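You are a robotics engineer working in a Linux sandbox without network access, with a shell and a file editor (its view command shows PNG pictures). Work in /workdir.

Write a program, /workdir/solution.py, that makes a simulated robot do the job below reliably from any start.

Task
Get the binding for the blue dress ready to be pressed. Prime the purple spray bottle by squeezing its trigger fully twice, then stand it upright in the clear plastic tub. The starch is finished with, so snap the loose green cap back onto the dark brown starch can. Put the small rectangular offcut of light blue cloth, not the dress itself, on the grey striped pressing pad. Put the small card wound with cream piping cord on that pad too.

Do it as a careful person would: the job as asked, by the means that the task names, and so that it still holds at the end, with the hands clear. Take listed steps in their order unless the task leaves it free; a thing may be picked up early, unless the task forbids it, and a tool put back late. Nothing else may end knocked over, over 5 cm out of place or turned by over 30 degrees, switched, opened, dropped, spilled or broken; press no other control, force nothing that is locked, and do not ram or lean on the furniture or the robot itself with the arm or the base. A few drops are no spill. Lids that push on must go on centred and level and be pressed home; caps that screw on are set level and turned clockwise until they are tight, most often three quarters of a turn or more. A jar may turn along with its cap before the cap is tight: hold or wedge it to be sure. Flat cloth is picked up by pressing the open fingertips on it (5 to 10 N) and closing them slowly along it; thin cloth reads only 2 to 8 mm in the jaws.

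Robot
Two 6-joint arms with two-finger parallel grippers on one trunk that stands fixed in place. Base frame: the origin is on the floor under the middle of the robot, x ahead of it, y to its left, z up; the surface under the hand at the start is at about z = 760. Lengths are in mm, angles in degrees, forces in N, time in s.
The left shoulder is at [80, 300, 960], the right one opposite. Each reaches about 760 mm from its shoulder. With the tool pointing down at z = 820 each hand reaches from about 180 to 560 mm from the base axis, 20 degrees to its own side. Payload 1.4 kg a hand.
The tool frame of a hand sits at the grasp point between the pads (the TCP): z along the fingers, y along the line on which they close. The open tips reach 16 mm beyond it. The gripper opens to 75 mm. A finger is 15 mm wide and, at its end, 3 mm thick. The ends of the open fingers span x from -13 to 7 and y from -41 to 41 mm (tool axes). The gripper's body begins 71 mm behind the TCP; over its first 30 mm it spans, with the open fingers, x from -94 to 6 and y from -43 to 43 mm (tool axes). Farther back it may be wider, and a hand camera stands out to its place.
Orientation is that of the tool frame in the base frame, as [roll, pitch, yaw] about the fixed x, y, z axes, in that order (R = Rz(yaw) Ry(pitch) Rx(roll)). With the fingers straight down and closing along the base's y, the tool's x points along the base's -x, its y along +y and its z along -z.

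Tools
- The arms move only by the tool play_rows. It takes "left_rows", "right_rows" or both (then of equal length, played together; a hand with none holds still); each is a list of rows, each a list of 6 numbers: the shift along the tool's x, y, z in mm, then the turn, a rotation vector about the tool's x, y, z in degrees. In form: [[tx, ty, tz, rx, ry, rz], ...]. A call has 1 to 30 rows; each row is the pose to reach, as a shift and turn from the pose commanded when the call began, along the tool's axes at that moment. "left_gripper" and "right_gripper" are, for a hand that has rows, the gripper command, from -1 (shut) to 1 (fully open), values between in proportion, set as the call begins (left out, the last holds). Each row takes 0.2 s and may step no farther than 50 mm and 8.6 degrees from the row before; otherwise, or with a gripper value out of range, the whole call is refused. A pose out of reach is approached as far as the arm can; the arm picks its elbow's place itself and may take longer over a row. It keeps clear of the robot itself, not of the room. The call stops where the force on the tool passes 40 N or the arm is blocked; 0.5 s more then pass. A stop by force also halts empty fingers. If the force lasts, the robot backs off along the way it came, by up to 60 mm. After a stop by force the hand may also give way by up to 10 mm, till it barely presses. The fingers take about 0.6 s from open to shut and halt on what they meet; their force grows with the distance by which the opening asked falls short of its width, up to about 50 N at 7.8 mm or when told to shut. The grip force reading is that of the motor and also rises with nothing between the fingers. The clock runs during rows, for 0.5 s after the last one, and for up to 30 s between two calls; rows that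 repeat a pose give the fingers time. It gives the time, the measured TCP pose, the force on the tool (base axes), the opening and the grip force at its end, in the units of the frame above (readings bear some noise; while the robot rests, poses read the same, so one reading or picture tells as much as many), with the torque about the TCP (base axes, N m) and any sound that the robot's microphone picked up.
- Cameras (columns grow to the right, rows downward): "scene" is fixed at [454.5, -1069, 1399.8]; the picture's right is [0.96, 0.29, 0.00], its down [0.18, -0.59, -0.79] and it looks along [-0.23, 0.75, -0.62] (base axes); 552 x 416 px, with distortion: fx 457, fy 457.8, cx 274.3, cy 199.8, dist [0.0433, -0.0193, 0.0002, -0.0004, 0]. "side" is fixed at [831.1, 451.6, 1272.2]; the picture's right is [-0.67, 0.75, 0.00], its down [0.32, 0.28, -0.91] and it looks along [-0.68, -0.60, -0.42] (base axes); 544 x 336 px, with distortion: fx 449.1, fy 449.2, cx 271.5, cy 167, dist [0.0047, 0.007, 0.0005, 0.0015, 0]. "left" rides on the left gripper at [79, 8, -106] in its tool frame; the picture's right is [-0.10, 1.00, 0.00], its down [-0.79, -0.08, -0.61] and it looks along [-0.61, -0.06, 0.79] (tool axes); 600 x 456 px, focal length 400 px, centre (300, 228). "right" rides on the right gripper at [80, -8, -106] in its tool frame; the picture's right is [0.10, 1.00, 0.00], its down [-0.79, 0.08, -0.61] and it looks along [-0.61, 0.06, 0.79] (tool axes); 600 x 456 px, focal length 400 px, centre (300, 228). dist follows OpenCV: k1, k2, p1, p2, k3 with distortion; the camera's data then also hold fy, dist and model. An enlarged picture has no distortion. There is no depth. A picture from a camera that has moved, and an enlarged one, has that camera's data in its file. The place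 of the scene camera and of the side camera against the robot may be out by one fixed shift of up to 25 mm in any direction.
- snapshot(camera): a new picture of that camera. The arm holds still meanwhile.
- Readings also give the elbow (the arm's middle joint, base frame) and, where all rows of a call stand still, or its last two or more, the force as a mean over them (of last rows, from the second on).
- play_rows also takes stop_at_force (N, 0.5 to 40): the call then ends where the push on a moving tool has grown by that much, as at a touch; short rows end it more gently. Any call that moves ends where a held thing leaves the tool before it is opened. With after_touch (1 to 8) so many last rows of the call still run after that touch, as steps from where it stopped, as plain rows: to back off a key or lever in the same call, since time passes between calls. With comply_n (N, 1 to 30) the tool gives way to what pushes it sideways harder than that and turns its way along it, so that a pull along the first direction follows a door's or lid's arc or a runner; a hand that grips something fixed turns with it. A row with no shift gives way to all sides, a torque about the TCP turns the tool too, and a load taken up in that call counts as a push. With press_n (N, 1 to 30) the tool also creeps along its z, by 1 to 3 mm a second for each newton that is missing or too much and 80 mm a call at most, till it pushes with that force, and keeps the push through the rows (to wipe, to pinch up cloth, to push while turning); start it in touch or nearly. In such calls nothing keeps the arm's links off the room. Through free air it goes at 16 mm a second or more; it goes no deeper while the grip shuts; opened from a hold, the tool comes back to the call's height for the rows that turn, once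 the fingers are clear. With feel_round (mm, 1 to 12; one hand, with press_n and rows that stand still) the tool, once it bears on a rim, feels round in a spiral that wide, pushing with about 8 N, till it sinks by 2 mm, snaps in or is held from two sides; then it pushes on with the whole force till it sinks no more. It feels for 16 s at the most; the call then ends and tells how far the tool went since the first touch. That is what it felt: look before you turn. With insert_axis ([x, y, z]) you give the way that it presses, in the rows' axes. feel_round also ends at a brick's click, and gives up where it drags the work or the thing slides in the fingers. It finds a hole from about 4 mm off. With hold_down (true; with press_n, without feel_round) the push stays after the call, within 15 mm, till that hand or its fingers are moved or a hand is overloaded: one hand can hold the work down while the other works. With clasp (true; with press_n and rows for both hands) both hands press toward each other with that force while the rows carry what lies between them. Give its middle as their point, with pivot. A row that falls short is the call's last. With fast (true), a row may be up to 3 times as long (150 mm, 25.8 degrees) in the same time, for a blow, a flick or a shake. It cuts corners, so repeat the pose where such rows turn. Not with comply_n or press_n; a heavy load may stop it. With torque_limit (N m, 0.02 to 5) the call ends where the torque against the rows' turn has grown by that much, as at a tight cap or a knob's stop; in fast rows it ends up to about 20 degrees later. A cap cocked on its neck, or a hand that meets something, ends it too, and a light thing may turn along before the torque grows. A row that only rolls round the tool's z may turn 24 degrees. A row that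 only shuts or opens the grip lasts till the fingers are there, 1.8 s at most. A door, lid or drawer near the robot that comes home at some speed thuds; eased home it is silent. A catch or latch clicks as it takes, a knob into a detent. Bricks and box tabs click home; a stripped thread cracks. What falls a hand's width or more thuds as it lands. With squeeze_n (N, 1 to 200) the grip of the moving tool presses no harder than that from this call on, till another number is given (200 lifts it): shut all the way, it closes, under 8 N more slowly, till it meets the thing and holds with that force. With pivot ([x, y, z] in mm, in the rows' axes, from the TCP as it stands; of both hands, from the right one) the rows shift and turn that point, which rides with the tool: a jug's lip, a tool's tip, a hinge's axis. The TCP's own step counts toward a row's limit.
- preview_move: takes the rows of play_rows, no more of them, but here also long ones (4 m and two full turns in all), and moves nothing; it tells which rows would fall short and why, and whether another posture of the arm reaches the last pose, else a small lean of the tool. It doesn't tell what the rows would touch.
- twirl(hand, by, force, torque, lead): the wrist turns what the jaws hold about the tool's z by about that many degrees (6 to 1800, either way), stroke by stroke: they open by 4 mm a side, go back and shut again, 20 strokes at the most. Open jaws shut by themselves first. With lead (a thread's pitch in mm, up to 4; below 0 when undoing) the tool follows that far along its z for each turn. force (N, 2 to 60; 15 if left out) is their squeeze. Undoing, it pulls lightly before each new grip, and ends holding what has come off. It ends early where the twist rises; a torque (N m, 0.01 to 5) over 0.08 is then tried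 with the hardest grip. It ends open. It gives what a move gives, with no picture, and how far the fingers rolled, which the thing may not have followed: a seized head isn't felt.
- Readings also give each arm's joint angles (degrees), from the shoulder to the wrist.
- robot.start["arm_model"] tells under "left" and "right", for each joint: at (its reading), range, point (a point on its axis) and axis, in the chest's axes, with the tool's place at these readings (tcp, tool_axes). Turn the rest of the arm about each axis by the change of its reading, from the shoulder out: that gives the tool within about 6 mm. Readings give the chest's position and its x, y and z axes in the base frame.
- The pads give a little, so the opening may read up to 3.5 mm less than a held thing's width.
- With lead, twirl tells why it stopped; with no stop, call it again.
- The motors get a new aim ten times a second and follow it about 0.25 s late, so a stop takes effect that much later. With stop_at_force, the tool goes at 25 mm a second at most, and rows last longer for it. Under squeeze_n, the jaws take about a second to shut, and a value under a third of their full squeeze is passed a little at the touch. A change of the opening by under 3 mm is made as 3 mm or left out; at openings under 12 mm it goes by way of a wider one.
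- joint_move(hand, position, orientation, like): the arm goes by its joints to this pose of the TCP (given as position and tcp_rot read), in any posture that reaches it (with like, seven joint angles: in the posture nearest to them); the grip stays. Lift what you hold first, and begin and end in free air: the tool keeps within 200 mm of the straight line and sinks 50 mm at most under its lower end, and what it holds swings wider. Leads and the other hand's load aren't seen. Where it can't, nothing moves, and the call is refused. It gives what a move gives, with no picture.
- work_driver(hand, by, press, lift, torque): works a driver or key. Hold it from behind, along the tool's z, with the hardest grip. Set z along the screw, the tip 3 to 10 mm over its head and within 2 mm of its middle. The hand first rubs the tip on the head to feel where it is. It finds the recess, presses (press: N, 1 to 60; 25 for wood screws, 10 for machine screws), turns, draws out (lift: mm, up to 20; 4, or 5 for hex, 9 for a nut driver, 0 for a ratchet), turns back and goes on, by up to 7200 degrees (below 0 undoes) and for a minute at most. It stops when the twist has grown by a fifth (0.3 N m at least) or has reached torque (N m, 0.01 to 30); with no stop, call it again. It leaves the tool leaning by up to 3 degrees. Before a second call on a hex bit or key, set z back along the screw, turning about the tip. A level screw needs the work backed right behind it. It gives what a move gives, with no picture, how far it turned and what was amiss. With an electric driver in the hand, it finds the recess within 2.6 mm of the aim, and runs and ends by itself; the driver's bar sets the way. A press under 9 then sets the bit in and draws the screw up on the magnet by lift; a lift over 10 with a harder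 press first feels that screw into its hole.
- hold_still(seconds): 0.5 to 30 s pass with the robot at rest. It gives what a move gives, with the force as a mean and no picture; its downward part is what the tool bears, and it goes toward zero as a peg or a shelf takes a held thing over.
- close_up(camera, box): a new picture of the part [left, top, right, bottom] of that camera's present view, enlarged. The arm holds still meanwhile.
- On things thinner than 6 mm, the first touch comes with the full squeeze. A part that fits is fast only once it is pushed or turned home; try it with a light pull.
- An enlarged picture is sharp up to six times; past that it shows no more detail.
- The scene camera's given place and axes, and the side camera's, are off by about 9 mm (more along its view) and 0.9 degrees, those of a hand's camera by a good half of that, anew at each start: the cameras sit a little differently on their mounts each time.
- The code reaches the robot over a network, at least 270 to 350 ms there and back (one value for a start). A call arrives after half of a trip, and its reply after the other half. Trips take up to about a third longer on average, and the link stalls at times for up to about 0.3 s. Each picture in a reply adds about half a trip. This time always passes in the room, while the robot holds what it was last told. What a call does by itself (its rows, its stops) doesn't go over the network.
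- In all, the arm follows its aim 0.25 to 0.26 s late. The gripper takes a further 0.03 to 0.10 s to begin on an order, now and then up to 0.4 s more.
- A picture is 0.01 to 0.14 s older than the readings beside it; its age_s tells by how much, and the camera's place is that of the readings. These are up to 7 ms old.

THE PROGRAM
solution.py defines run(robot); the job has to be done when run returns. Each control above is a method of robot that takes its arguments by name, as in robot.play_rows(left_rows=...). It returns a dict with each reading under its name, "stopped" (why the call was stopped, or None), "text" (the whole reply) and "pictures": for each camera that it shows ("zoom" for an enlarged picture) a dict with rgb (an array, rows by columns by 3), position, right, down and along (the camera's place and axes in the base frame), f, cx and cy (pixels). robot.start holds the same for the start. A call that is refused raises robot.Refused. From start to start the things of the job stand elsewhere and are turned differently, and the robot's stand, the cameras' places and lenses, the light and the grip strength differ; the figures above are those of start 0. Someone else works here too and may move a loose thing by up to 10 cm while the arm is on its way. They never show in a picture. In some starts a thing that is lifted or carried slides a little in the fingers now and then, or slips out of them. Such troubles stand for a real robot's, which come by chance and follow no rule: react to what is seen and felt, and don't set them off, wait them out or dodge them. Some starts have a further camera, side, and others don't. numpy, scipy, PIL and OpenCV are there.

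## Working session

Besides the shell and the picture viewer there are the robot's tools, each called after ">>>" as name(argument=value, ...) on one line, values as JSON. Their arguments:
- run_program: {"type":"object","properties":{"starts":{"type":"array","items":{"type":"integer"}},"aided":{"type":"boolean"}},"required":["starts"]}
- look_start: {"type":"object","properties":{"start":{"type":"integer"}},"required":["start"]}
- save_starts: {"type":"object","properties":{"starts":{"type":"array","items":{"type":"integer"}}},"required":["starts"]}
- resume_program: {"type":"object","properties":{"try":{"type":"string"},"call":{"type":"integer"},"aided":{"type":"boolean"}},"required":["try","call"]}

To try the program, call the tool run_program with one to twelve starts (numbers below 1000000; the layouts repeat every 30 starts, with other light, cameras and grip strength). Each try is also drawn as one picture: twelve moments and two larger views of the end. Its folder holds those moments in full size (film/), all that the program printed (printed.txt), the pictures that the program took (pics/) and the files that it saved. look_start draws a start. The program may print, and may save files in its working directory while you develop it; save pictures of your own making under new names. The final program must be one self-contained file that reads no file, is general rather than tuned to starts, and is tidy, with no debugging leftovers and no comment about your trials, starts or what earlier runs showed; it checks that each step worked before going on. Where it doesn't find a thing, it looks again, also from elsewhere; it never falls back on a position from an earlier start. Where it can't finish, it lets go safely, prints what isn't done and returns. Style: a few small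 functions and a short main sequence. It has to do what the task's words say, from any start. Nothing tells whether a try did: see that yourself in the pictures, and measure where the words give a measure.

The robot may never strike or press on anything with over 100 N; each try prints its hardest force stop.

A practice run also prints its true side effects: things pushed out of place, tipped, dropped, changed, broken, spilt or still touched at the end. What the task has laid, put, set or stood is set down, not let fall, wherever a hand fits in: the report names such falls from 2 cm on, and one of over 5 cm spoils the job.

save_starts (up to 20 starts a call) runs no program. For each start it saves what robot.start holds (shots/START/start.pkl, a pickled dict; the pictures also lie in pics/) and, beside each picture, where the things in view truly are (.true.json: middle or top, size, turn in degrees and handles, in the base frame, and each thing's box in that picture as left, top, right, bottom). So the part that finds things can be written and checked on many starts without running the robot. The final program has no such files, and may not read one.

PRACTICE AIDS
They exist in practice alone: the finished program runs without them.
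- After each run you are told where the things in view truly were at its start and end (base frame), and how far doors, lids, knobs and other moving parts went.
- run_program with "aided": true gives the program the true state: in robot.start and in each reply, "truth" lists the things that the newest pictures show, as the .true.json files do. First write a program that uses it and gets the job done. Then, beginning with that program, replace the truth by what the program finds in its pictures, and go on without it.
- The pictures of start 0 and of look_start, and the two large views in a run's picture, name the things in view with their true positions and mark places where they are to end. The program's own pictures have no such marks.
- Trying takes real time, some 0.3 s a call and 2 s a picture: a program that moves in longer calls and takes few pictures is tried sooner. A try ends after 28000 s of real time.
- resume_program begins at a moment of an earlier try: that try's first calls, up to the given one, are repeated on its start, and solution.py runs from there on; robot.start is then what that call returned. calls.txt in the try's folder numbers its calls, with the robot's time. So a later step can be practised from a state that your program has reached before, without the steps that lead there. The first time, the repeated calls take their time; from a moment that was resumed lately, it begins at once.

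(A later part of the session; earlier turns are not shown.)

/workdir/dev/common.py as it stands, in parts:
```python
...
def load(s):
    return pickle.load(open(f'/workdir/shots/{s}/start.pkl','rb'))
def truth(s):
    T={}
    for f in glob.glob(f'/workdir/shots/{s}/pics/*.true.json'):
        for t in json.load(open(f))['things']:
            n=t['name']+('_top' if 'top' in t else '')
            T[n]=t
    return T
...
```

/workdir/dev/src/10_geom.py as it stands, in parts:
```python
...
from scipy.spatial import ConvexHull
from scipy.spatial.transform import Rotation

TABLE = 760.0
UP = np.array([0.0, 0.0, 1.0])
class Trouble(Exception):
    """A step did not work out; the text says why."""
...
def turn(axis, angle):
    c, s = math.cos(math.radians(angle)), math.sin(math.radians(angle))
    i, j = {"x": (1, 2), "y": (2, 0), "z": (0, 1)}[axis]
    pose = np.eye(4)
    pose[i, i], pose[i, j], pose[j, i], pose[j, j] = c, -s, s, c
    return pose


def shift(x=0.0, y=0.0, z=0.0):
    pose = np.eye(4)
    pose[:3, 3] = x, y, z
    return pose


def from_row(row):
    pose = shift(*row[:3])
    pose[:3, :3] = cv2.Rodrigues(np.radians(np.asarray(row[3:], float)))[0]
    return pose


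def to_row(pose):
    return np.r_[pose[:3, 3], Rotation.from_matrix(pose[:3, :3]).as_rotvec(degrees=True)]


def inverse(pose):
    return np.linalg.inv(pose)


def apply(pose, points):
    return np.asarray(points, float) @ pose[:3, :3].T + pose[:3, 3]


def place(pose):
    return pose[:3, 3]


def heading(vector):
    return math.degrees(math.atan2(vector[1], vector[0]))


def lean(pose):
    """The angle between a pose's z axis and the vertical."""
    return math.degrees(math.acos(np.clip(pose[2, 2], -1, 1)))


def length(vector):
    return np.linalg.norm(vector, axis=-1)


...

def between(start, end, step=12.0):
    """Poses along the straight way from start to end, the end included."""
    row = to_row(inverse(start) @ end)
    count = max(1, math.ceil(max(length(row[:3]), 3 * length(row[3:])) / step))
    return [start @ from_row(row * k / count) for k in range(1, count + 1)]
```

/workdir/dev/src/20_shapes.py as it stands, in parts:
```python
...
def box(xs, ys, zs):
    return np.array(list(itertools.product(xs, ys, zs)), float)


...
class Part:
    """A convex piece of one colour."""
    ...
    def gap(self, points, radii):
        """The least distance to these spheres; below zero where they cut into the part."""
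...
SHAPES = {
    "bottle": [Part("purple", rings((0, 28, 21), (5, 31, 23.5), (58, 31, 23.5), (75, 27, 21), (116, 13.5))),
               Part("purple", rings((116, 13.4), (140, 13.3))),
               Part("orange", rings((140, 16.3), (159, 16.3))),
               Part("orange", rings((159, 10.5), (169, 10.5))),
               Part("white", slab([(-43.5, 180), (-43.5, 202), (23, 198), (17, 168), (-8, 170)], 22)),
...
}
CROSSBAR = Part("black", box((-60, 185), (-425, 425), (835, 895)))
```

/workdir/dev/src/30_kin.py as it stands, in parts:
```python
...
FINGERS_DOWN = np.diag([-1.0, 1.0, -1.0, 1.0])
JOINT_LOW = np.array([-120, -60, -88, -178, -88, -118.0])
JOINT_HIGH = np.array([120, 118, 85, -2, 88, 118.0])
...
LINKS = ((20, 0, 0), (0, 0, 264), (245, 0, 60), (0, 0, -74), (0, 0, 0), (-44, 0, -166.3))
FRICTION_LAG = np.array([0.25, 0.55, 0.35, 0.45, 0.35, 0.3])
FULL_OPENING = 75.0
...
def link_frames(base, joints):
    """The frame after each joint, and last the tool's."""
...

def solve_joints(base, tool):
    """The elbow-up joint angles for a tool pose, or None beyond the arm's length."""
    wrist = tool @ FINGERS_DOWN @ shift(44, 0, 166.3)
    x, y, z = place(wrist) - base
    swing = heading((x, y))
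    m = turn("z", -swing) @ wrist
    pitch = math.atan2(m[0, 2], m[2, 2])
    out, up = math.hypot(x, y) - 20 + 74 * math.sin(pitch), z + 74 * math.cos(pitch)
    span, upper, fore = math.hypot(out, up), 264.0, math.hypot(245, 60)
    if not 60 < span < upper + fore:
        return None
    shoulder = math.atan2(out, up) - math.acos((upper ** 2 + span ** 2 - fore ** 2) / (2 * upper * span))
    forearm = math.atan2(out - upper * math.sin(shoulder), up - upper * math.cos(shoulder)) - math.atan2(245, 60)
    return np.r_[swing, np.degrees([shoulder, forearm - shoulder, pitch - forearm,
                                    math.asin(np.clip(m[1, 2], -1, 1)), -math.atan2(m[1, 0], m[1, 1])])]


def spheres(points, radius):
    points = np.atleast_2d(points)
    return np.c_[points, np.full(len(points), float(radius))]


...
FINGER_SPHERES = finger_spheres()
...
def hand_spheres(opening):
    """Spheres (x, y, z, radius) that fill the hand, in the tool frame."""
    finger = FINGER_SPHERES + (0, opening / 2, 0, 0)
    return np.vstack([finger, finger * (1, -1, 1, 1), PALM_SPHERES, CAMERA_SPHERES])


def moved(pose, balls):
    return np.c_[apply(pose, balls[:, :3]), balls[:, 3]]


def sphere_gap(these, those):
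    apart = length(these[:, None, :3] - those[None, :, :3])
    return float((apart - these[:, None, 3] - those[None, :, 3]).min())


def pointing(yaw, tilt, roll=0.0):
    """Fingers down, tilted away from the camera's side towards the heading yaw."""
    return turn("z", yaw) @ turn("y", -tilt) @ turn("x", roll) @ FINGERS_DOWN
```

```bash
cd /workdir/dev; cat > src/40_arm.py <<'E'
# ---------------------------------------------------------------- moving an arm

class Arm:
    """One arm. Joint angles are those that the motors read; poses are where the hand truly is."""

    def __init__(self, robot, name):
        self.robot, self.name, self.reply = robot, name, robot.start
        self.side = 1 if name == "left" else -1
        self.base = np.array([60.0, 300.0 * self.side, 960.0])
        self.offsets = np.zeros(6)
        at, m = robot.start["arm_model"][name]["at"], -self.side
        self.command = self.read_pose([m * at[0], at[1], at[3] - 90, at[4] - 90, m * (at[5] - 90), m * at[6]])
        self.command_known = False
        self.given_mount = inverse(self.command) @ camera_pose(robot.start["pictures"][name])
        self.mount = self.given_mount
        self.load, self.hold = None, None

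    def reading(self, what):
        return np.array(self.reply[f"{self.name}_{what}"], float)

    def read_pose(self, joints):
        return link_frames(self.base, joints)[-1]

    def frames(self, joints):
        return link_frames(self.base, joints + self.offsets + sag(joints))

    @property
    def joints(self):
        pose = shift(*self.reading("position"))
        pose[:3, :3] = Rotation.from_euler("xyz", self.reading("tcp_rot"), degrees=True).as_matrix()
        return solve_joints(self.base, pose, stretch=True)

    @property
    def tool(self):
        return self.frames(self.joints)[-1]

    @property
    def opening(self):
        return float(self.reading("grip_width"))

    def reach(self, tool, spare=3.0):
        """The joint angles for this pose, or None if it leaves a joint less than spare to its end."""
        joints = solve_joints(self.base, tool)
        if joints is None:
            return None
        joints = joints - self.offsets - sag(joints - self.offsets)
        return joints if freedom(joints) >= spare else None

    def reach_all(self, tools, spare=3.0):
        path = []
        for tool in tools:
            path.append(self.reach(tool, spare))
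            if path[-1] is None or np.abs(path[-1] - path[max(0, len(path) - 2)]).max() > 45:
                return None
        return path

    def body(self, joints, opening):
        """Spheres that fill the hand, the wrist, and the links up to the wrist."""
        f = self.frames(joints)
        shoulder, elbow, wrist = (place(frame) for frame in f[1:4])
        links = np.vstack([spheres([self.base - 45 * UP, shoulder], 48),
                           spheres(np.linspace(shoulder, elbow, 7), 38),
                           spheres(np.linspace(apply(f[2], (0, 0, 50)), apply(f[2], (195, 0, 60)), 6), 38)])
        motors = spheres([wrist, apply(f[3], (68, 0, -70))], 44)
        return moved(f[-1], hand_spheres(opening)), motors, links

    def play(self, commands, **options):
        """Send these commanded poses as the rows of one call."""
        rows = [to_row(inverse(self.command) @ pose).round(3).tolist() for pose in commands]
        self.reply = self.robot.play_rows(**{f"{self.name}_rows": rows}, **options)
        if self.reply["stopped"]:
            line = [p for a, b in zip([self.command] + commands, commands) for p in between(a, b, 0.5)]
            commands = [min(line, key=lambda pose: length(place(pose) - self.reading("position")))]
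            self.command_known = False
        self.command = commands[-1]
        return not self.reply["stopped"]

    def resync(self):
        """In free air, command the present pose outright, so that rows start from a known one."""
        if self.command_known:
            return
        q, m = self.joints, -self.side
        pose = self.read_pose(q)
        try:
            self.reply = self.robot.joint_move(
                hand=self.name, position=place(pose).tolist(),
                orientation=Rotation.from_matrix(pose[:3, :3]).as_euler("xyz", degrees=True).tolist(),
                like=[float(a) for a in (m * q[0], q[1], 0, q[2] + 90, q[3] + 90, m * q[4] + 90, m * q[5])])
            self.command, self.command_known = pose, not self.reply["stopped"]
        except self.robot.Refused:
            pass

    def follow(self, path, speed=200.0, **options):
        """Go through these joint angles, leading each joint by its friction; False if stopped."""
        path = np.array([self.joints] + list(path))
        poses = [self.read_pose(q) for q in path]
        steps = np.array([to_row(inverse(a) @ b) for a, b in zip(poses, poses[1:])])
        way = np.r_[0, np.cumsum(np.maximum(length(steps[:, :3]), 6 * length(steps[:, 3:])) + 1e-6)]
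        count = math.ceil(way[-1] / (0.2 * speed)) + 2
        pace = np.minimum(1, np.minimum(np.arange(count) + 1, count - np.arange(count)) / 3)
        marks = np.r_[0, np.cumsum(pace)] / pace.sum() * way[-1]
        commands = []
        for mark in marks[1:]:
            q, behind = (np.array([np.interp(s, way, angles) for angles in path.T]) for s in (mark, mark - 8))
            pose = self.read_pose(q + FRICTION_LAG * np.tanh((q - behind) / 0.15))
            commands += between(commands[-1] if commands else self.command, pose, 48, 8.2)
        return all(self.play(commands[k:k + 30], **options) for k in range(0, len(commands), 30))

    def slide(self, tool, speed=80.0, **options):
        """Go straight to this pose."""
        path = self.reach_all(between(self.tool, tool), spare=-1)
        if path is None:
            raise Trouble("the arm does not reach that far")
        return self.follow(path, speed, **options)

    def settle(self, tool, within=1.2, point=(0, 0, 0)):
        """Nudge the joints through their friction until that point of the tool is in its place."""
        goal, extra = self.reach(tool, spare=-1), np.zeros(6)
        if goal is None:
            raise Trouble("the arm does not reach that far")
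        for _ in range(7):
            miss = goal - self.joints
            if length(apply(self.tool, point) - apply(tool, point)) < within and np.abs(miss).max() < 0.8:
                return
            self.play([self.read_pose(goal + 0.8 * FRICTION_LAG * np.tanh(miss / 0.1) + extra)])
            extra += 0.7 * (goal - self.joints)

    def set_grip(self, opening, squeeze=200):
        """Move the fingers and return the opening at which they stop."""
        self.play([self.command] * 2, squeeze_n=squeeze, **{f"{self.name}_gripper": 2 * opening / FULL_OPENING - 1})
        return self.opening


E
python3 - <<'E'
import re
s=open('src/10_geom.py').read()
s=s.replace('''def between(start, end, step=12.0):''','''def between(start, end, step=12.0, angle=4.0):''').replace("math.ceil(max(length(row[:3]), 3 * length(row[3:])) / step))","math.ceil(max(length(row[:3]) / step, length(row[3:]) / angle)))")
open('src/10_geom.py','w').write(s)
s=open('src/30_kin.py').read()
s=s.replace("def solve_joints(base, tool):","def solve_joints(base, tool, stretch=False):").replace('''    if not 60 < span < upper + fore:
        return None
''','''    if not (stretch or 60 < span < upper + fore):
        return None
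    span = min(span, upper + fore - 1e-6)
''').replace("JOINT_LOW = np.array([-120, -60, -88,","JOINT_LOW = np.array([-120, -60, -64,").replace('''def spheres(points, radius):''','''def freedom(joints):
    """How far the nearest joint is from the end of its range."""
    return min((joints - JOINT_LOW).min(), (JOINT_HIGH - joints).min())


def sag(joints):
    """How far the hand's weight bends the joints beyond their readings."""
    return np.zeros(6)


def spheres(points, radius):''')
open('src/30_kin.py','w').write(s)
E
cat > src/50_plan.py <<'E'
# ---------------------------------------------------------------- keeping clear

class Room:
    """The robot's arms and what it knows of the things around them."""

    def __init__(self, robot):
        self.robot = robot
        self.arms = [Arm(robot, "left"), Arm(robot, "right")]
        self.poses = {}
        self.floor = TABLE + 212  # until the things are found, all below this counts as taken
        self.random = np.random.default_rng(0)

    def other(self, arm):
        return self.arms[arm is self.arms[0]]

    def gap_to_things(self, balls, ignore=()):
        gaps = [CROSSBAR.gap(balls[:, :3], balls[:, 3])]
        for name, pose in self.poses.items():
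            local = apply(inverse(pose), balls[:, :3])
            if name in SHAPES and name not in ignore and OUTLINES[name].gap(local, balls[:, 3]) < 40:
                gaps += [part.gap(local, balls[:, 3]) for part in SHAPES[name]]
        return min(gaps)

    def clearance(self, arm, joints, opening=None, ignore=(), both=True):
        """The least distance from the arm to the table, the things and the robot itself."""
        hand, motors, links = arm.body(joints, arm.opening if opening is None else opening)
        moving = np.vstack([hand, motors, links[5:]])
        bulk = moving[moving[:, 3] > 4]
        gaps = [(moving[:, 2] - moving[:, 3]).min() - self.floor if "table" not in ignore else
                (bulk[:, 2] - bulk[:, 3]).min() - self.floor,
                self.gap_to_things(moving, (arm.load, *ignore)), sphere_gap(hand, links) - 5,
                sphere_gap(hand[-2:], motors), length(moving[:, :2]).min() - 130]
        if both:
            other = self.other(arm)
            gaps.append(sphere_gap(bulk, np.vstack(other.body(other.joints, other.opening))) - 25)
        return min(gaps)

    def route(self, arm, goal):
        """A clear path in joint angles for the empty hand, or None."""
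        start = arm.joints
        ends = [(q, self.clearance(arm, q) - 1) for q in (start, goal)]

        def clear(q):
            return self.clearance(arm, q) >= min(20, *(gap + 0.3 * np.abs(q - end).max() for end, gap in ends))

        def detour():
            shares = np.sort(self.random.uniform(-0.2, 1.2, self.random.integers(1, 3))).clip(0, 1)
            spread = self.random.uniform(0.2, 1.5) * np.array([15, 15, 15, 20, 20, 20])
            rise = self.random.uniform(0, 1) * np.array([0, -25, 0, 10, 0, 0])
            return [np.clip(start + s * (goal - start) + rise + self.random.normal(0, spread),
                            JOINT_LOW + 4, JOINT_HIGH - 4) for s in shares]

        ways = [np.array([start, *stops, goal]) for stops in [[]] + [detour() for _ in range(600)]]
        for way in sorted(ways, key=lambda way: length(np.diff(way, axis=0) * (2, 2, 2, 1, 1, 0.5)).sum()):
            path = [q for a, b in zip(way, way[1:]) for q in np.linspace(a, b, 2 + int(np.abs(a - b).max() / 2))[1:]]
            if all(clear(path[k]) for k in self.random.permutation(len(path))):
                return path
        return None

    def travel(self, arm, goal):
        """Take the empty hand to these joint angles, sending the other arm aside if it is in the way."""
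        arm.resync()
        free = self.clearance(arm, goal) >= min(20, self.clearance(arm, goal, both=False))
        path = self.route(arm, goal) if free else None
        if path is None and self.park(self.other(arm)):
            path = self.route(arm, goal)
        if path is None:
            raise Trouble("there is no clear way for the arm")
        if not arm.follow(path):
            raise Trouble("the arm was stopped on its way")

    def park(self, arm):
        """Fold an arm back in front of its shoulder; False if it is there already."""
        if np.abs(arm.joints - PARKED).max() < 4:
            return False
        arm.resync()
        path = self.route(arm, PARKED)
        return path is not None and arm.follow(path)


E
python3 - <<'E'
s=open('/workdir/dev/src/20_shapes.py').read()
s=s.replace('CROSSBAR =','''OUTLINES = {name: Part(None, box(*zip(np.min([p.low for p in parts], 0), np.max([p.high for p in parts], 0))))
            for name, parts in SHAPES.items()}
CROSSBAR =''')
open('/workdir/dev/src/20_shapes.py','w').write(s)
s=open('/workdir/dev/src/30_kin.py').read()
s=s.replace('FRICTION_LAG =','PARKED = np.array([0, -20, 10, -15, 0, 0.0])\nFRICTION_LAG =')
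open('/workdir/dev/src/30_kin.py','w').write(s)
E
cat > src/60_view.py <<'E'
# ---------------------------------------------------------------- pictures

def camera_pose(picture):
    pose = shift(*picture["position"])
    pose[:3, :3] = Rotation.from_matrix(np.c_[picture["right"], picture["down"], picture["along"]]).as_matrix()
    return pose


E
cat > x_survey.py <<'E'
import pickle,time
def outlook(room, arm, target, wish, distance=380):
    best=[]
    for _ in range(1500):
        yaw=heading(target-arm.base)+room.random.uniform(-80,80)
        tool=pointing(yaw,room.random.uniform(-30,35),room.random.uniform(-30,30))
        cam=tool@arm.mount
        d=room.random.uniform(.7,1.5); ray=np.array([room.random.uniform(-.2,.2),room.random.uniform(-.35,-.1),1])
        tool[:3,3]=target-apply(cam,ray/length(ray)*distance*d)
        q=arm.reach(tool,4)
        if q is not None and tool[2,3]>room.floor+30: best.append((length((q[4:]-wish)*(1.5,1))+40*abs(d-1)+.7*lean(cam@FINGERS_DOWN),q))
    for c,q in sorted(best,key=lambda b:b[0]):
        if room.clearance(arm,q,both=False)>=20: return q
def run(robot):
    room=Room(robot); T={t['name']:t for t in robot.start['truth'] if 'centre' in t}
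    B=np.array(T['small spray bottle']['centre']); B[2]=TABLE; log=[]
    for arm,aims in zip(room.arms,([(25,-20,-50),(15,20,50),(5,0,0),(-5,-20,40),(-15,20,-40),(-25,0,0)],[(10,20,50),(0,-20,-50),(-10,0,0),(-20,20,-40),(-30,-20,40),(-42,0,0)])):
        arm.set_grip(0,10)
        for az,a,b in aims:
            t=time.process_time(); q=outlook(room,arm,apply(turn('z',az),B),(a,b))
            if q is None: continue
            room.travel(arm,q); r0=arm.reply
            pic=robot.snapshot(camera=arm.name)['pictures'][arm.name]
            log.append(dict(hand=arm.name,q=q,r=r0,pic=pic,t=time.process_time()-t))
    pickle.dump(dict(log=log,T=T,start=robot.start),open('cal.pkl','wb'))
E
cat > t5.py <<'E'
from common import load,truth
import glob,time
exec(''.join(open(f).read() for f in sorted(glob.glob('src/*.py')))+open('x_survey.py').read())
np.set_printoptions(precision=1,suppress=True,linewidth=170)
class Fake:
    Refused=KeyError
    def __init__(s,n): s.start=load(n); s.start['truth']=list(truth(n).values()); s.r=dict(s.start); s.n=0
    def pose(s,h):
        p=shift(*s.r[h+'_position']); p[:3,:3]=Rotation.from_euler('xyz',s.r[h+'_tcp_rot'],degrees=True).as_matrix(); return p
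    def joint_move(s,hand,position,orientation,like): s.r=dict(s.r); s.r[hand+'_position']=position; s.r[hand+'_tcp_rot']=orientation; return s.r
    def play_rows(s,**k):
        h='left' if 'left_rows' in k else 'right'; s.n+=len(k[h+'_rows']); p=s.pose(h)@from_row(k[h+'_rows'][-1])
        if h+'_gripper' in k: s.r[h+'_grip_width']=(k[h+'_gripper']+1)*37.5
        return s.joint_move(h,place(p),Rotation.from_matrix(p[:3,:3]).as_euler('xyz',degrees=True),0)
    def snapshot(s,camera):
        print(camera,place(s.pose(camera)),solve_joints(np.array([60,300 if camera=='left' else -300,960]),s.pose(camera)),s.n,round(time.process_time(),1)); return {'pictures':{camera:None}}
if __name__=='__main__':
  for n in (0,9):
    R=Fake(n); room=Room(R); print(place(room.arms[0].read_pose(PARKED)),room.clearance(room.arms[0],PARKED)); run(R)
E
python3 t5.py
```

```text
[ 282.2  300.  1073.3] 8.602388239911718
left [ 348.8   29.6 1022.8] [-52.4   8.4   0.9 -38.6 -13.8  33.9] 18 1.0
left [ 367.4   -7.3 1013.2] [-48.7  10.4   1.5 -45.3   3.2  58.7] 24 1.2
left [ 229.2   25.2 1018.3] [-65.9  -8.2  17.4 -40.6 -11.   13.9] 31 1.4
[ 282.2  300.  1073.3] 8.602388239911718
left [ 348.5  250.3 1007.8] [-26.  -13.5  26.2 -36.9 -16.   58.5] 25 3.1
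left [ 325.    53.5 1028.6] [-41.2  -5.4  14.  -38.3 -10.9 -80.1] 47 3.5
left [ 465.6   97.9 1013.4] [-34.8  16.2  -4.5 -40.5  -8.1  76.1] 72 3.8
left [ 186.2   70.1 1023.1] [-63.8 -25.6  29.2 -38.3 -12.6 -34.5] 88 4.0
left [ 295.6   42.7 1018.6] [-37.5  -1.9  12.5 -40.4  14.5 -26.3] 94 4.2
right [ 226.1  -42.4 1015.4] [ 52.1 -18.3  28.1 -47.6  -1.8  29.9] 105 4.4
right [ 376.9 -285.1 1009. ] [  8.5 -12.7  23.8 -39.7  -2.9 -68.1] 118 5.0
```

```bash
cd /workdir/dev; python3 - <<'E'
s=open('src/50_plan.py').read()
s=s.replace('''(arm.load, *ignore)), sphere_gap(hand, links) - 5,
                sphere_gap(hand[-2:], motors), length(moving[:, :2]).min() - 130]''','''(arm.load, *ignore)), length(moving[:, :2]).min() - 130,
                sphere_gap(hand[hand[:, 3] < 30], links) + 10, sphere_gap(hand[-2:], motors) + 15]''')
s+='''def lookouts():
    """Many postures with the first joint at zero, and the tool's pose in each, seen from the arm's base."""
    joints = np.random.default_rng(1).uniform([0, -30, -50, -90, -35, -110], [0, 70, 60, -6, 35, 110], (30000, 6))
    joints = joints[np.abs(joints[:, 1:4].sum(1) + 5) < 40]
    tools = np.array([link_frames((0, 0, 0), q)[-1] for q in joints])
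    useful = (np.abs(tools[:, 2, 3]) < 140) & (tools[:, 0, 3] > 150)
    return joints[useful], tools[useful]


LOOKOUT_JOINTS, LOOKOUT_TOOLS = lookouts()


def outlook(room, arm, target, distance, wrist=None, unlike=()):
    """Joint angles from which the arm's camera looks down on the target, or None.

    wrist gives the angles wished for its last two joints; unlike lists camera places to keep away from.
    """
    cameras = LOOKOUT_TOOLS @ arm.mount
    high = LOOKOUT_TOOLS[:, 2, 3] + arm.base[2] > room.floor + 36
    choices = []
    for swing in heading(target - arm.base) + np.arange(-30, 31, 6):
        frame = shift(*arm.base) @ turn("z", swing)
        sight = apply(inverse(frame), target) - cameras[:, :3, 3]
        seen = np.einsum("ni,nij->nj", sight, cameras[:, :3, :3])
        aside = length(seen[:, :2] / np.maximum(seen[:, 2:], 1) - (0, -0.28))
        joints = LOOKOUT_JOINTS + (swing, 0, 0, 0, 0, 0)
        cost = (400 * aside ** 2 + 60 * np.abs(np.log(length(sight) / distance)) + 80 * sight[:, 2] / length(sight)
                + 0.05 * length(joints - arm.joints))
        if wrist is not None:
            cost += 0.5 * length((joints[:, 4:] - wrist) * (1.5, 1))
        for eye in unlike:
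            cost += 0.3 * np.maximum(0, 130 - length(apply(frame, cameras[:, :3, 3]) - eye))
        keep = high & (aside < 0.4)
        choices.append(np.c_[cost[keep], joints[keep]])
    choices = np.vstack(choices)
    best = choices[np.argsort(choices[:, 0])[:600], 1:]
    return next((q for q in best if room.clearance(arm, q, both=False) >= 22), None)


'''
open('src/50_plan.py','w').write(s)
s=open('x_survey.py').read()
s=s[:s.index('def outlook')]+s[s.index('def run'):].replace(',B),(a,b))',',B),400,(a,b))')
open('x_survey.py','w').write(s)
E
python3 t5.py
```

```text
[ 282.2  300.  1073.3] 40.0
left [ 303.8  -11.7 1014.1] [-55.5  18.1 -14.  -21.8 -19.  -45.9] 13 1.5
left [ 371.8   22.8 1026.1] [-43.9  28.3 -32.1 -10.1   6.1  50.6] 29 1.6
left [ 291.9  -44.6 1052.2] [-56.9  27.4 -36.6 -10.9  -0.7   4.8] 37 1.7
left [ 296.5 -119.2 1005.9] [-69.2  35.  -32.9 -25.7 -17.   34.9] 52 1.9
left [ 245.5 -156.  1036.8] [-57.   36.8 -40.1 -22.1  22.6 -44.5] 69 2.0Traceback (most recent call last):
  File "/workdir/dev/t5.py", line 19, in <module>
    R=Fake(n); room=Room(R); print(place(room.arms[0].read_pose(PARKED)),room.clearance(room.arms[0],PARKED)); run(R)
                                                                                                               ~~~^^^
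  File "<string>", line 518, in run
  File "<string>", line 449, in travel
Trouble: there is no clear way for the arm
```

```bash
cd /workdir/dev; python3 - <<'E'
s=open('src/50_plan.py').read()
s=s.replace('''        if both:
            other = self.other(arm)
            gaps.append(sphere_gap(bulk, np.vstack(other.body(other.joints, other.opening))) - 25)
        return min(gaps)''','''        return min(*gaps, sphere_gap(moving[moving[:, 3] > 9], self.other(arm).bulk(parked)) - 25)''').replace("both=True","parked=False").replace("both=False","parked=True")
s=s.replace('''        bulk = moving[moving[:, 3] > 4]
        gaps = [(moving[:, 2] - moving[:, 3]).min() - self.floor if "table" not in ignore else
                (bulk[:, 2] - bulk[:, 3]).min() - self.floor,''','''        lowest = moving[moving[:, 3] > 6] if "table" in ignore else moving
        gaps = [(lowest[:, 2] - lowest[:, 3]).min() - self.floor,''').replace('''things and the robot itself."""''','''things and the robot itself.

        With parked, the other arm is taken to be out of the way.
        """''')
open('src/50_plan.py','w').write(s)
s=open('src/40_arm.py').read()
s=s.replace('''    def play(self''','''    def bulk(self, parked):
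        """A few spheres that cover the whole arm, parked or as it stands."""
        key = "parked" if parked else self.reply["clock"]
        if key not in self.bulks:
            hand, motors, links = self.body(PARKED if parked else self.joints, FULL_OPENING)
            tips = hand[[0, len(FINGER_SPHERES)]] + (0, 0, 0, 20)
            self.bulks[key] = np.vstack([hand[hand[:, 3] > 9], tips, motors, links])
        return self.bulks[key]

    def play(self''').replace('''        self.load, self.hold = None, None
''','''        self.load, self.hold = None, None
        self.bulks = {}
''')
open('src/40_arm.py','w').write(s)
s=open('src/30_kin.py').read()
s=s.replace("[0, -20, 10, -15, 0, 0.0]","[0, -42, 24, -10, 0, 0.0]").replace('''    apart = length(these[:, None, :3] - those[None, :, :3])
    return float((apart - these[:, None, 3] - those[None, :, 3]).min())''','''    return float((cdist(these[:, :3], those[:, :3]) - these[:, None, 3] - those[:, 3]).min())''')
open('src/30_kin.py','w').write(s)
s=open('src/10_geom.py').read()
s=s.replace("from scipy.spatial.transform","from scipy.spatial.distance import cdist\nfrom scipy.spatial.transform")
open('src/10_geom.py','w').write(s)
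E
python3 t5.py; cat src/*.py x_survey.py > ../solution.py
```

```text
[ 191.8  300.  1056.1] 40.0
left [ 303.8  -11.7 1014.1] [-55.5  18.1 -14.  -21.8 -19.  -45.9] 13 1.4
left [ 371.8   22.8 1026.1] [-43.9  28.3 -32.1 -10.1   6.1  50.6] 29 1.5
left [ 291.9  -44.6 1052.2] [-56.9  27.4 -36.6 -10.9  -0.7   4.8] 37 1.6
left [ 295.9 -101.2 1043.7] [-69.2  29.8 -32.4 -22.9 -18.1  40. ] 47 1.6
left [ 245.2 -155.7 1036.7] [-57.   36.8 -40.  -22.1  22.6 -44.5] 65 1.7
left [ 209.4 -137.6 1048.5] [-63.6  37.5 -48.8 -11.   15.7 -21.4] 72 1.8
right [ 304.4 -145.2 1009.9] [31.3 10.4 -4.3 -7.3  8.  40.8] 95 1.9
right [ 352.5 -322.3 1022.1] [ -2.8   5.8  -2.2  -9.1  -9.5 -55.2] 107 2.0
Traceback (most recent call last):
  File "/workdir/dev/t5.py", line 19, in <module>
    R=Fake(n); room=Room(R); print(place(room.arms[0].read_pose(PARKED)),room.clearance(room.arms[0],PARKED)); run(R)
                                                                                                               ~~~^^^
  File "<string>", line 527, in run
  File "<string>", line 458, in travel
Trouble: there is no clear way for the arm
```

```bash
cd /workdir/dev; sed -i 's/np.arange(-30, 31, 6)/np.arange(-60, 61, 6)/' src/50_plan.py; python3 - <<'E'
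exec(open('t5.py').read().split("if __name__")[0])
o=Room.route
def r(s,arm,goal):
    p=o(s,arm,goal)
    if p is None: print('fail',arm.name,arm.joints,goal,s.clearance(arm,arm.joints),s.clearance(arm,goal))
    return p
Room.route=r
for n in (0,9,3):
    try: run(Fake(n))
    except Trouble as e: print(e)
E
```

```text
left [ 303.8  -11.7 1014.1] [-55.5  18.1 -14.  -21.8 -19.  -45.9] 13 1.6
left [ 371.8   22.8 1026.1] [-43.9  28.3 -32.1 -10.1   6.1  50.6] 29 1.7
left [ 291.9  -44.6 1052.2] [-56.9  27.4 -36.6 -10.9  -0.7   4.8] 37 1.8
left [ 295.9 -101.2 1043.7] [-69.2  29.8 -32.4 -22.9 -18.1  40. ] 47 1.9
left [ 245.2 -155.7 1036.7] [-57.   36.8 -40.  -22.1  22.6 -44.5] 65 2.0
left [ 209.4 -137.6 1048.5] [-63.6  37.5 -48.8 -11.   15.7 -21.4] 72 2.1
right [ 304.4 -145.2 1009.9] [31.3 10.4 -4.3 -7.3  8.  40.8] 95 2.2
right [ 352.5 -322.3 1022.1] [ -2.8   5.8  -2.2  -9.1  -9.5 -55.2] 107 2.3
there is no clear way for the arm
left [ 336.9  209.7 1014.5] [-21.9   9.5  -4.2  -7.6 -16.9 -43. ] 9 2.5
left [ 434.8  261.5 1014.9] [-14.3  18.  -13.2 -14.1  -5.   67.8] 27 2.6
left [ 413.   196.  1032.9] [-11.4  24.4 -27.6  -6.4  10.5  -2.2] 41 2.7
left [ 437.1   34.  1015.4] [-50.1  35.1 -29.5 -19.2 -31.3  59.2] 67 2.9
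left [ 420.2   53.7 1028.7] [-21.4  32.3 -32.1 -13.   24.2 -48.7] 91 3.0
there is no clear way for the arm
left [ 247.3  199.  1027.7] [-18.7 -20.5  20.7 -13.7  -1.2 -62.9] 11 3.1
left [ 344.5  257.4 1010.1] [-9.7 10.4 -4.3 -6.9  7.9 40.8] 28 3.2
left [ 302.5  156.2 1014.1] [-29.9   9.   -3.4  -9.   -0.3  -6.2] 35 3.3
left [ 316.1   66.9 1015.6] [-60.6  10.2   3.  -23.3 -27.7  53. ] 60 3.4
left [ 359.8   36.3 1024.9] [-31.3  28.9 -29.9  -6.9  13.3 -47.2] 84 3.6
there is no clear way for the arm
```

```bash
cd /workdir/dev; sed -i "s/s.r=dict(s.r); s.r\[hand/s.r=dict(s.r); s.r['clock']+=1; s.r[hand/" t5.py; python3 t5.py | tail -22; cat src/*.py x_survey.py > ../solution.py
```

```text
left [ 295.9 -101.2 1043.7] [-69.2  29.8 -32.4 -22.9 -18.1  40. ] 47 1.9
left [ 245.2 -155.7 1036.7] [-57.   36.8 -40.  -22.1  22.6 -44.5] 65 2.0
left [ 209.4 -137.6 1048.5] [-63.6  37.5 -48.8 -11.   15.7 -21.4] 72 2.1
right [ 304.4 -145.2 1009.9] [31.3 10.4 -4.3 -7.3  8.  40.8] 95 2.2
right [ 352.5 -322.3 1022.1] [ -2.8   5.8  -2.2  -9.1  -9.5 -55.2] 107 2.3
right [ 243.7 -291.  1011.6] [ 10.4 -12.   18.1  -8.8   7.6  -2.9] 116 2.5
right [ 259.2 -324.6 1013. ] [ 20.   -6.3  20.3  -7.   25.6 -29. ] 125 2.5
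right [ 271.8 -390.2 1029.1] [-35.8 -15.9  17.9  -7.8  -2.5  97.4] 155 2.7
right [ 124.9 -474.6 1010.7] [-62.1 -11.2  17.7  -8.9   7.5  -3.5] 169 2.8
[ 191.8  300.  1056.1] 40.0
left [ 336.9  209.7 1014.5] [-21.9   9.5  -4.2  -7.6 -16.9 -43. ] 9 2.9
left [ 434.8  261.5 1014.9] [-14.3  18.  -13.2 -14.1  -5.   67.8] 27 3.0
left [ 413.   196.  1032.9] [-11.4  24.4 -27.6  -6.4  10.5  -2.2] 41 3.1
left [ 435.4   35.1 1016.1] [-50.1  35.  -29.6 -18.6 -31.   59.2] 67 3.3
left [ 420.1   53.8 1027.5] [-21.3  32.4 -31.9 -13.1  24.2 -48.7] 91 3.4
left [ 395.7  -33.1 1015.7] [-41.2  38.1 -43.9 -16.8   7.5 -10.6] 102 3.5
right [ 397.4   83.9 1016.1] [ 40.3  39.3 -41.3 -16.6 -10.8  93.4] 132 3.7
right [ 487.9  -88.8 1017.8] [ 26.5  35.8 -40.8 -14.  -13.  -67.6] 157 3.8
right [ 398.1 -123.1 1027.7] [ 31.   14.8 -12.7 -23.2   4.1 -14.4] 167 3.9
right [ 398.8 -161.7 1016.2] [ 34.7  14.7  -6.8 -20.5  16.8 -46.9] 175 3.9
right [ 402.3 -256.1 1018.7] [-11.    9.7   2.9 -23.  -27.7  53. ] 200 4.0
right [ 339.6 -302.2 1014.7] [ 0.7  9.1 -3.5 -8.4  0.4 -6.2] 214 4.1
```

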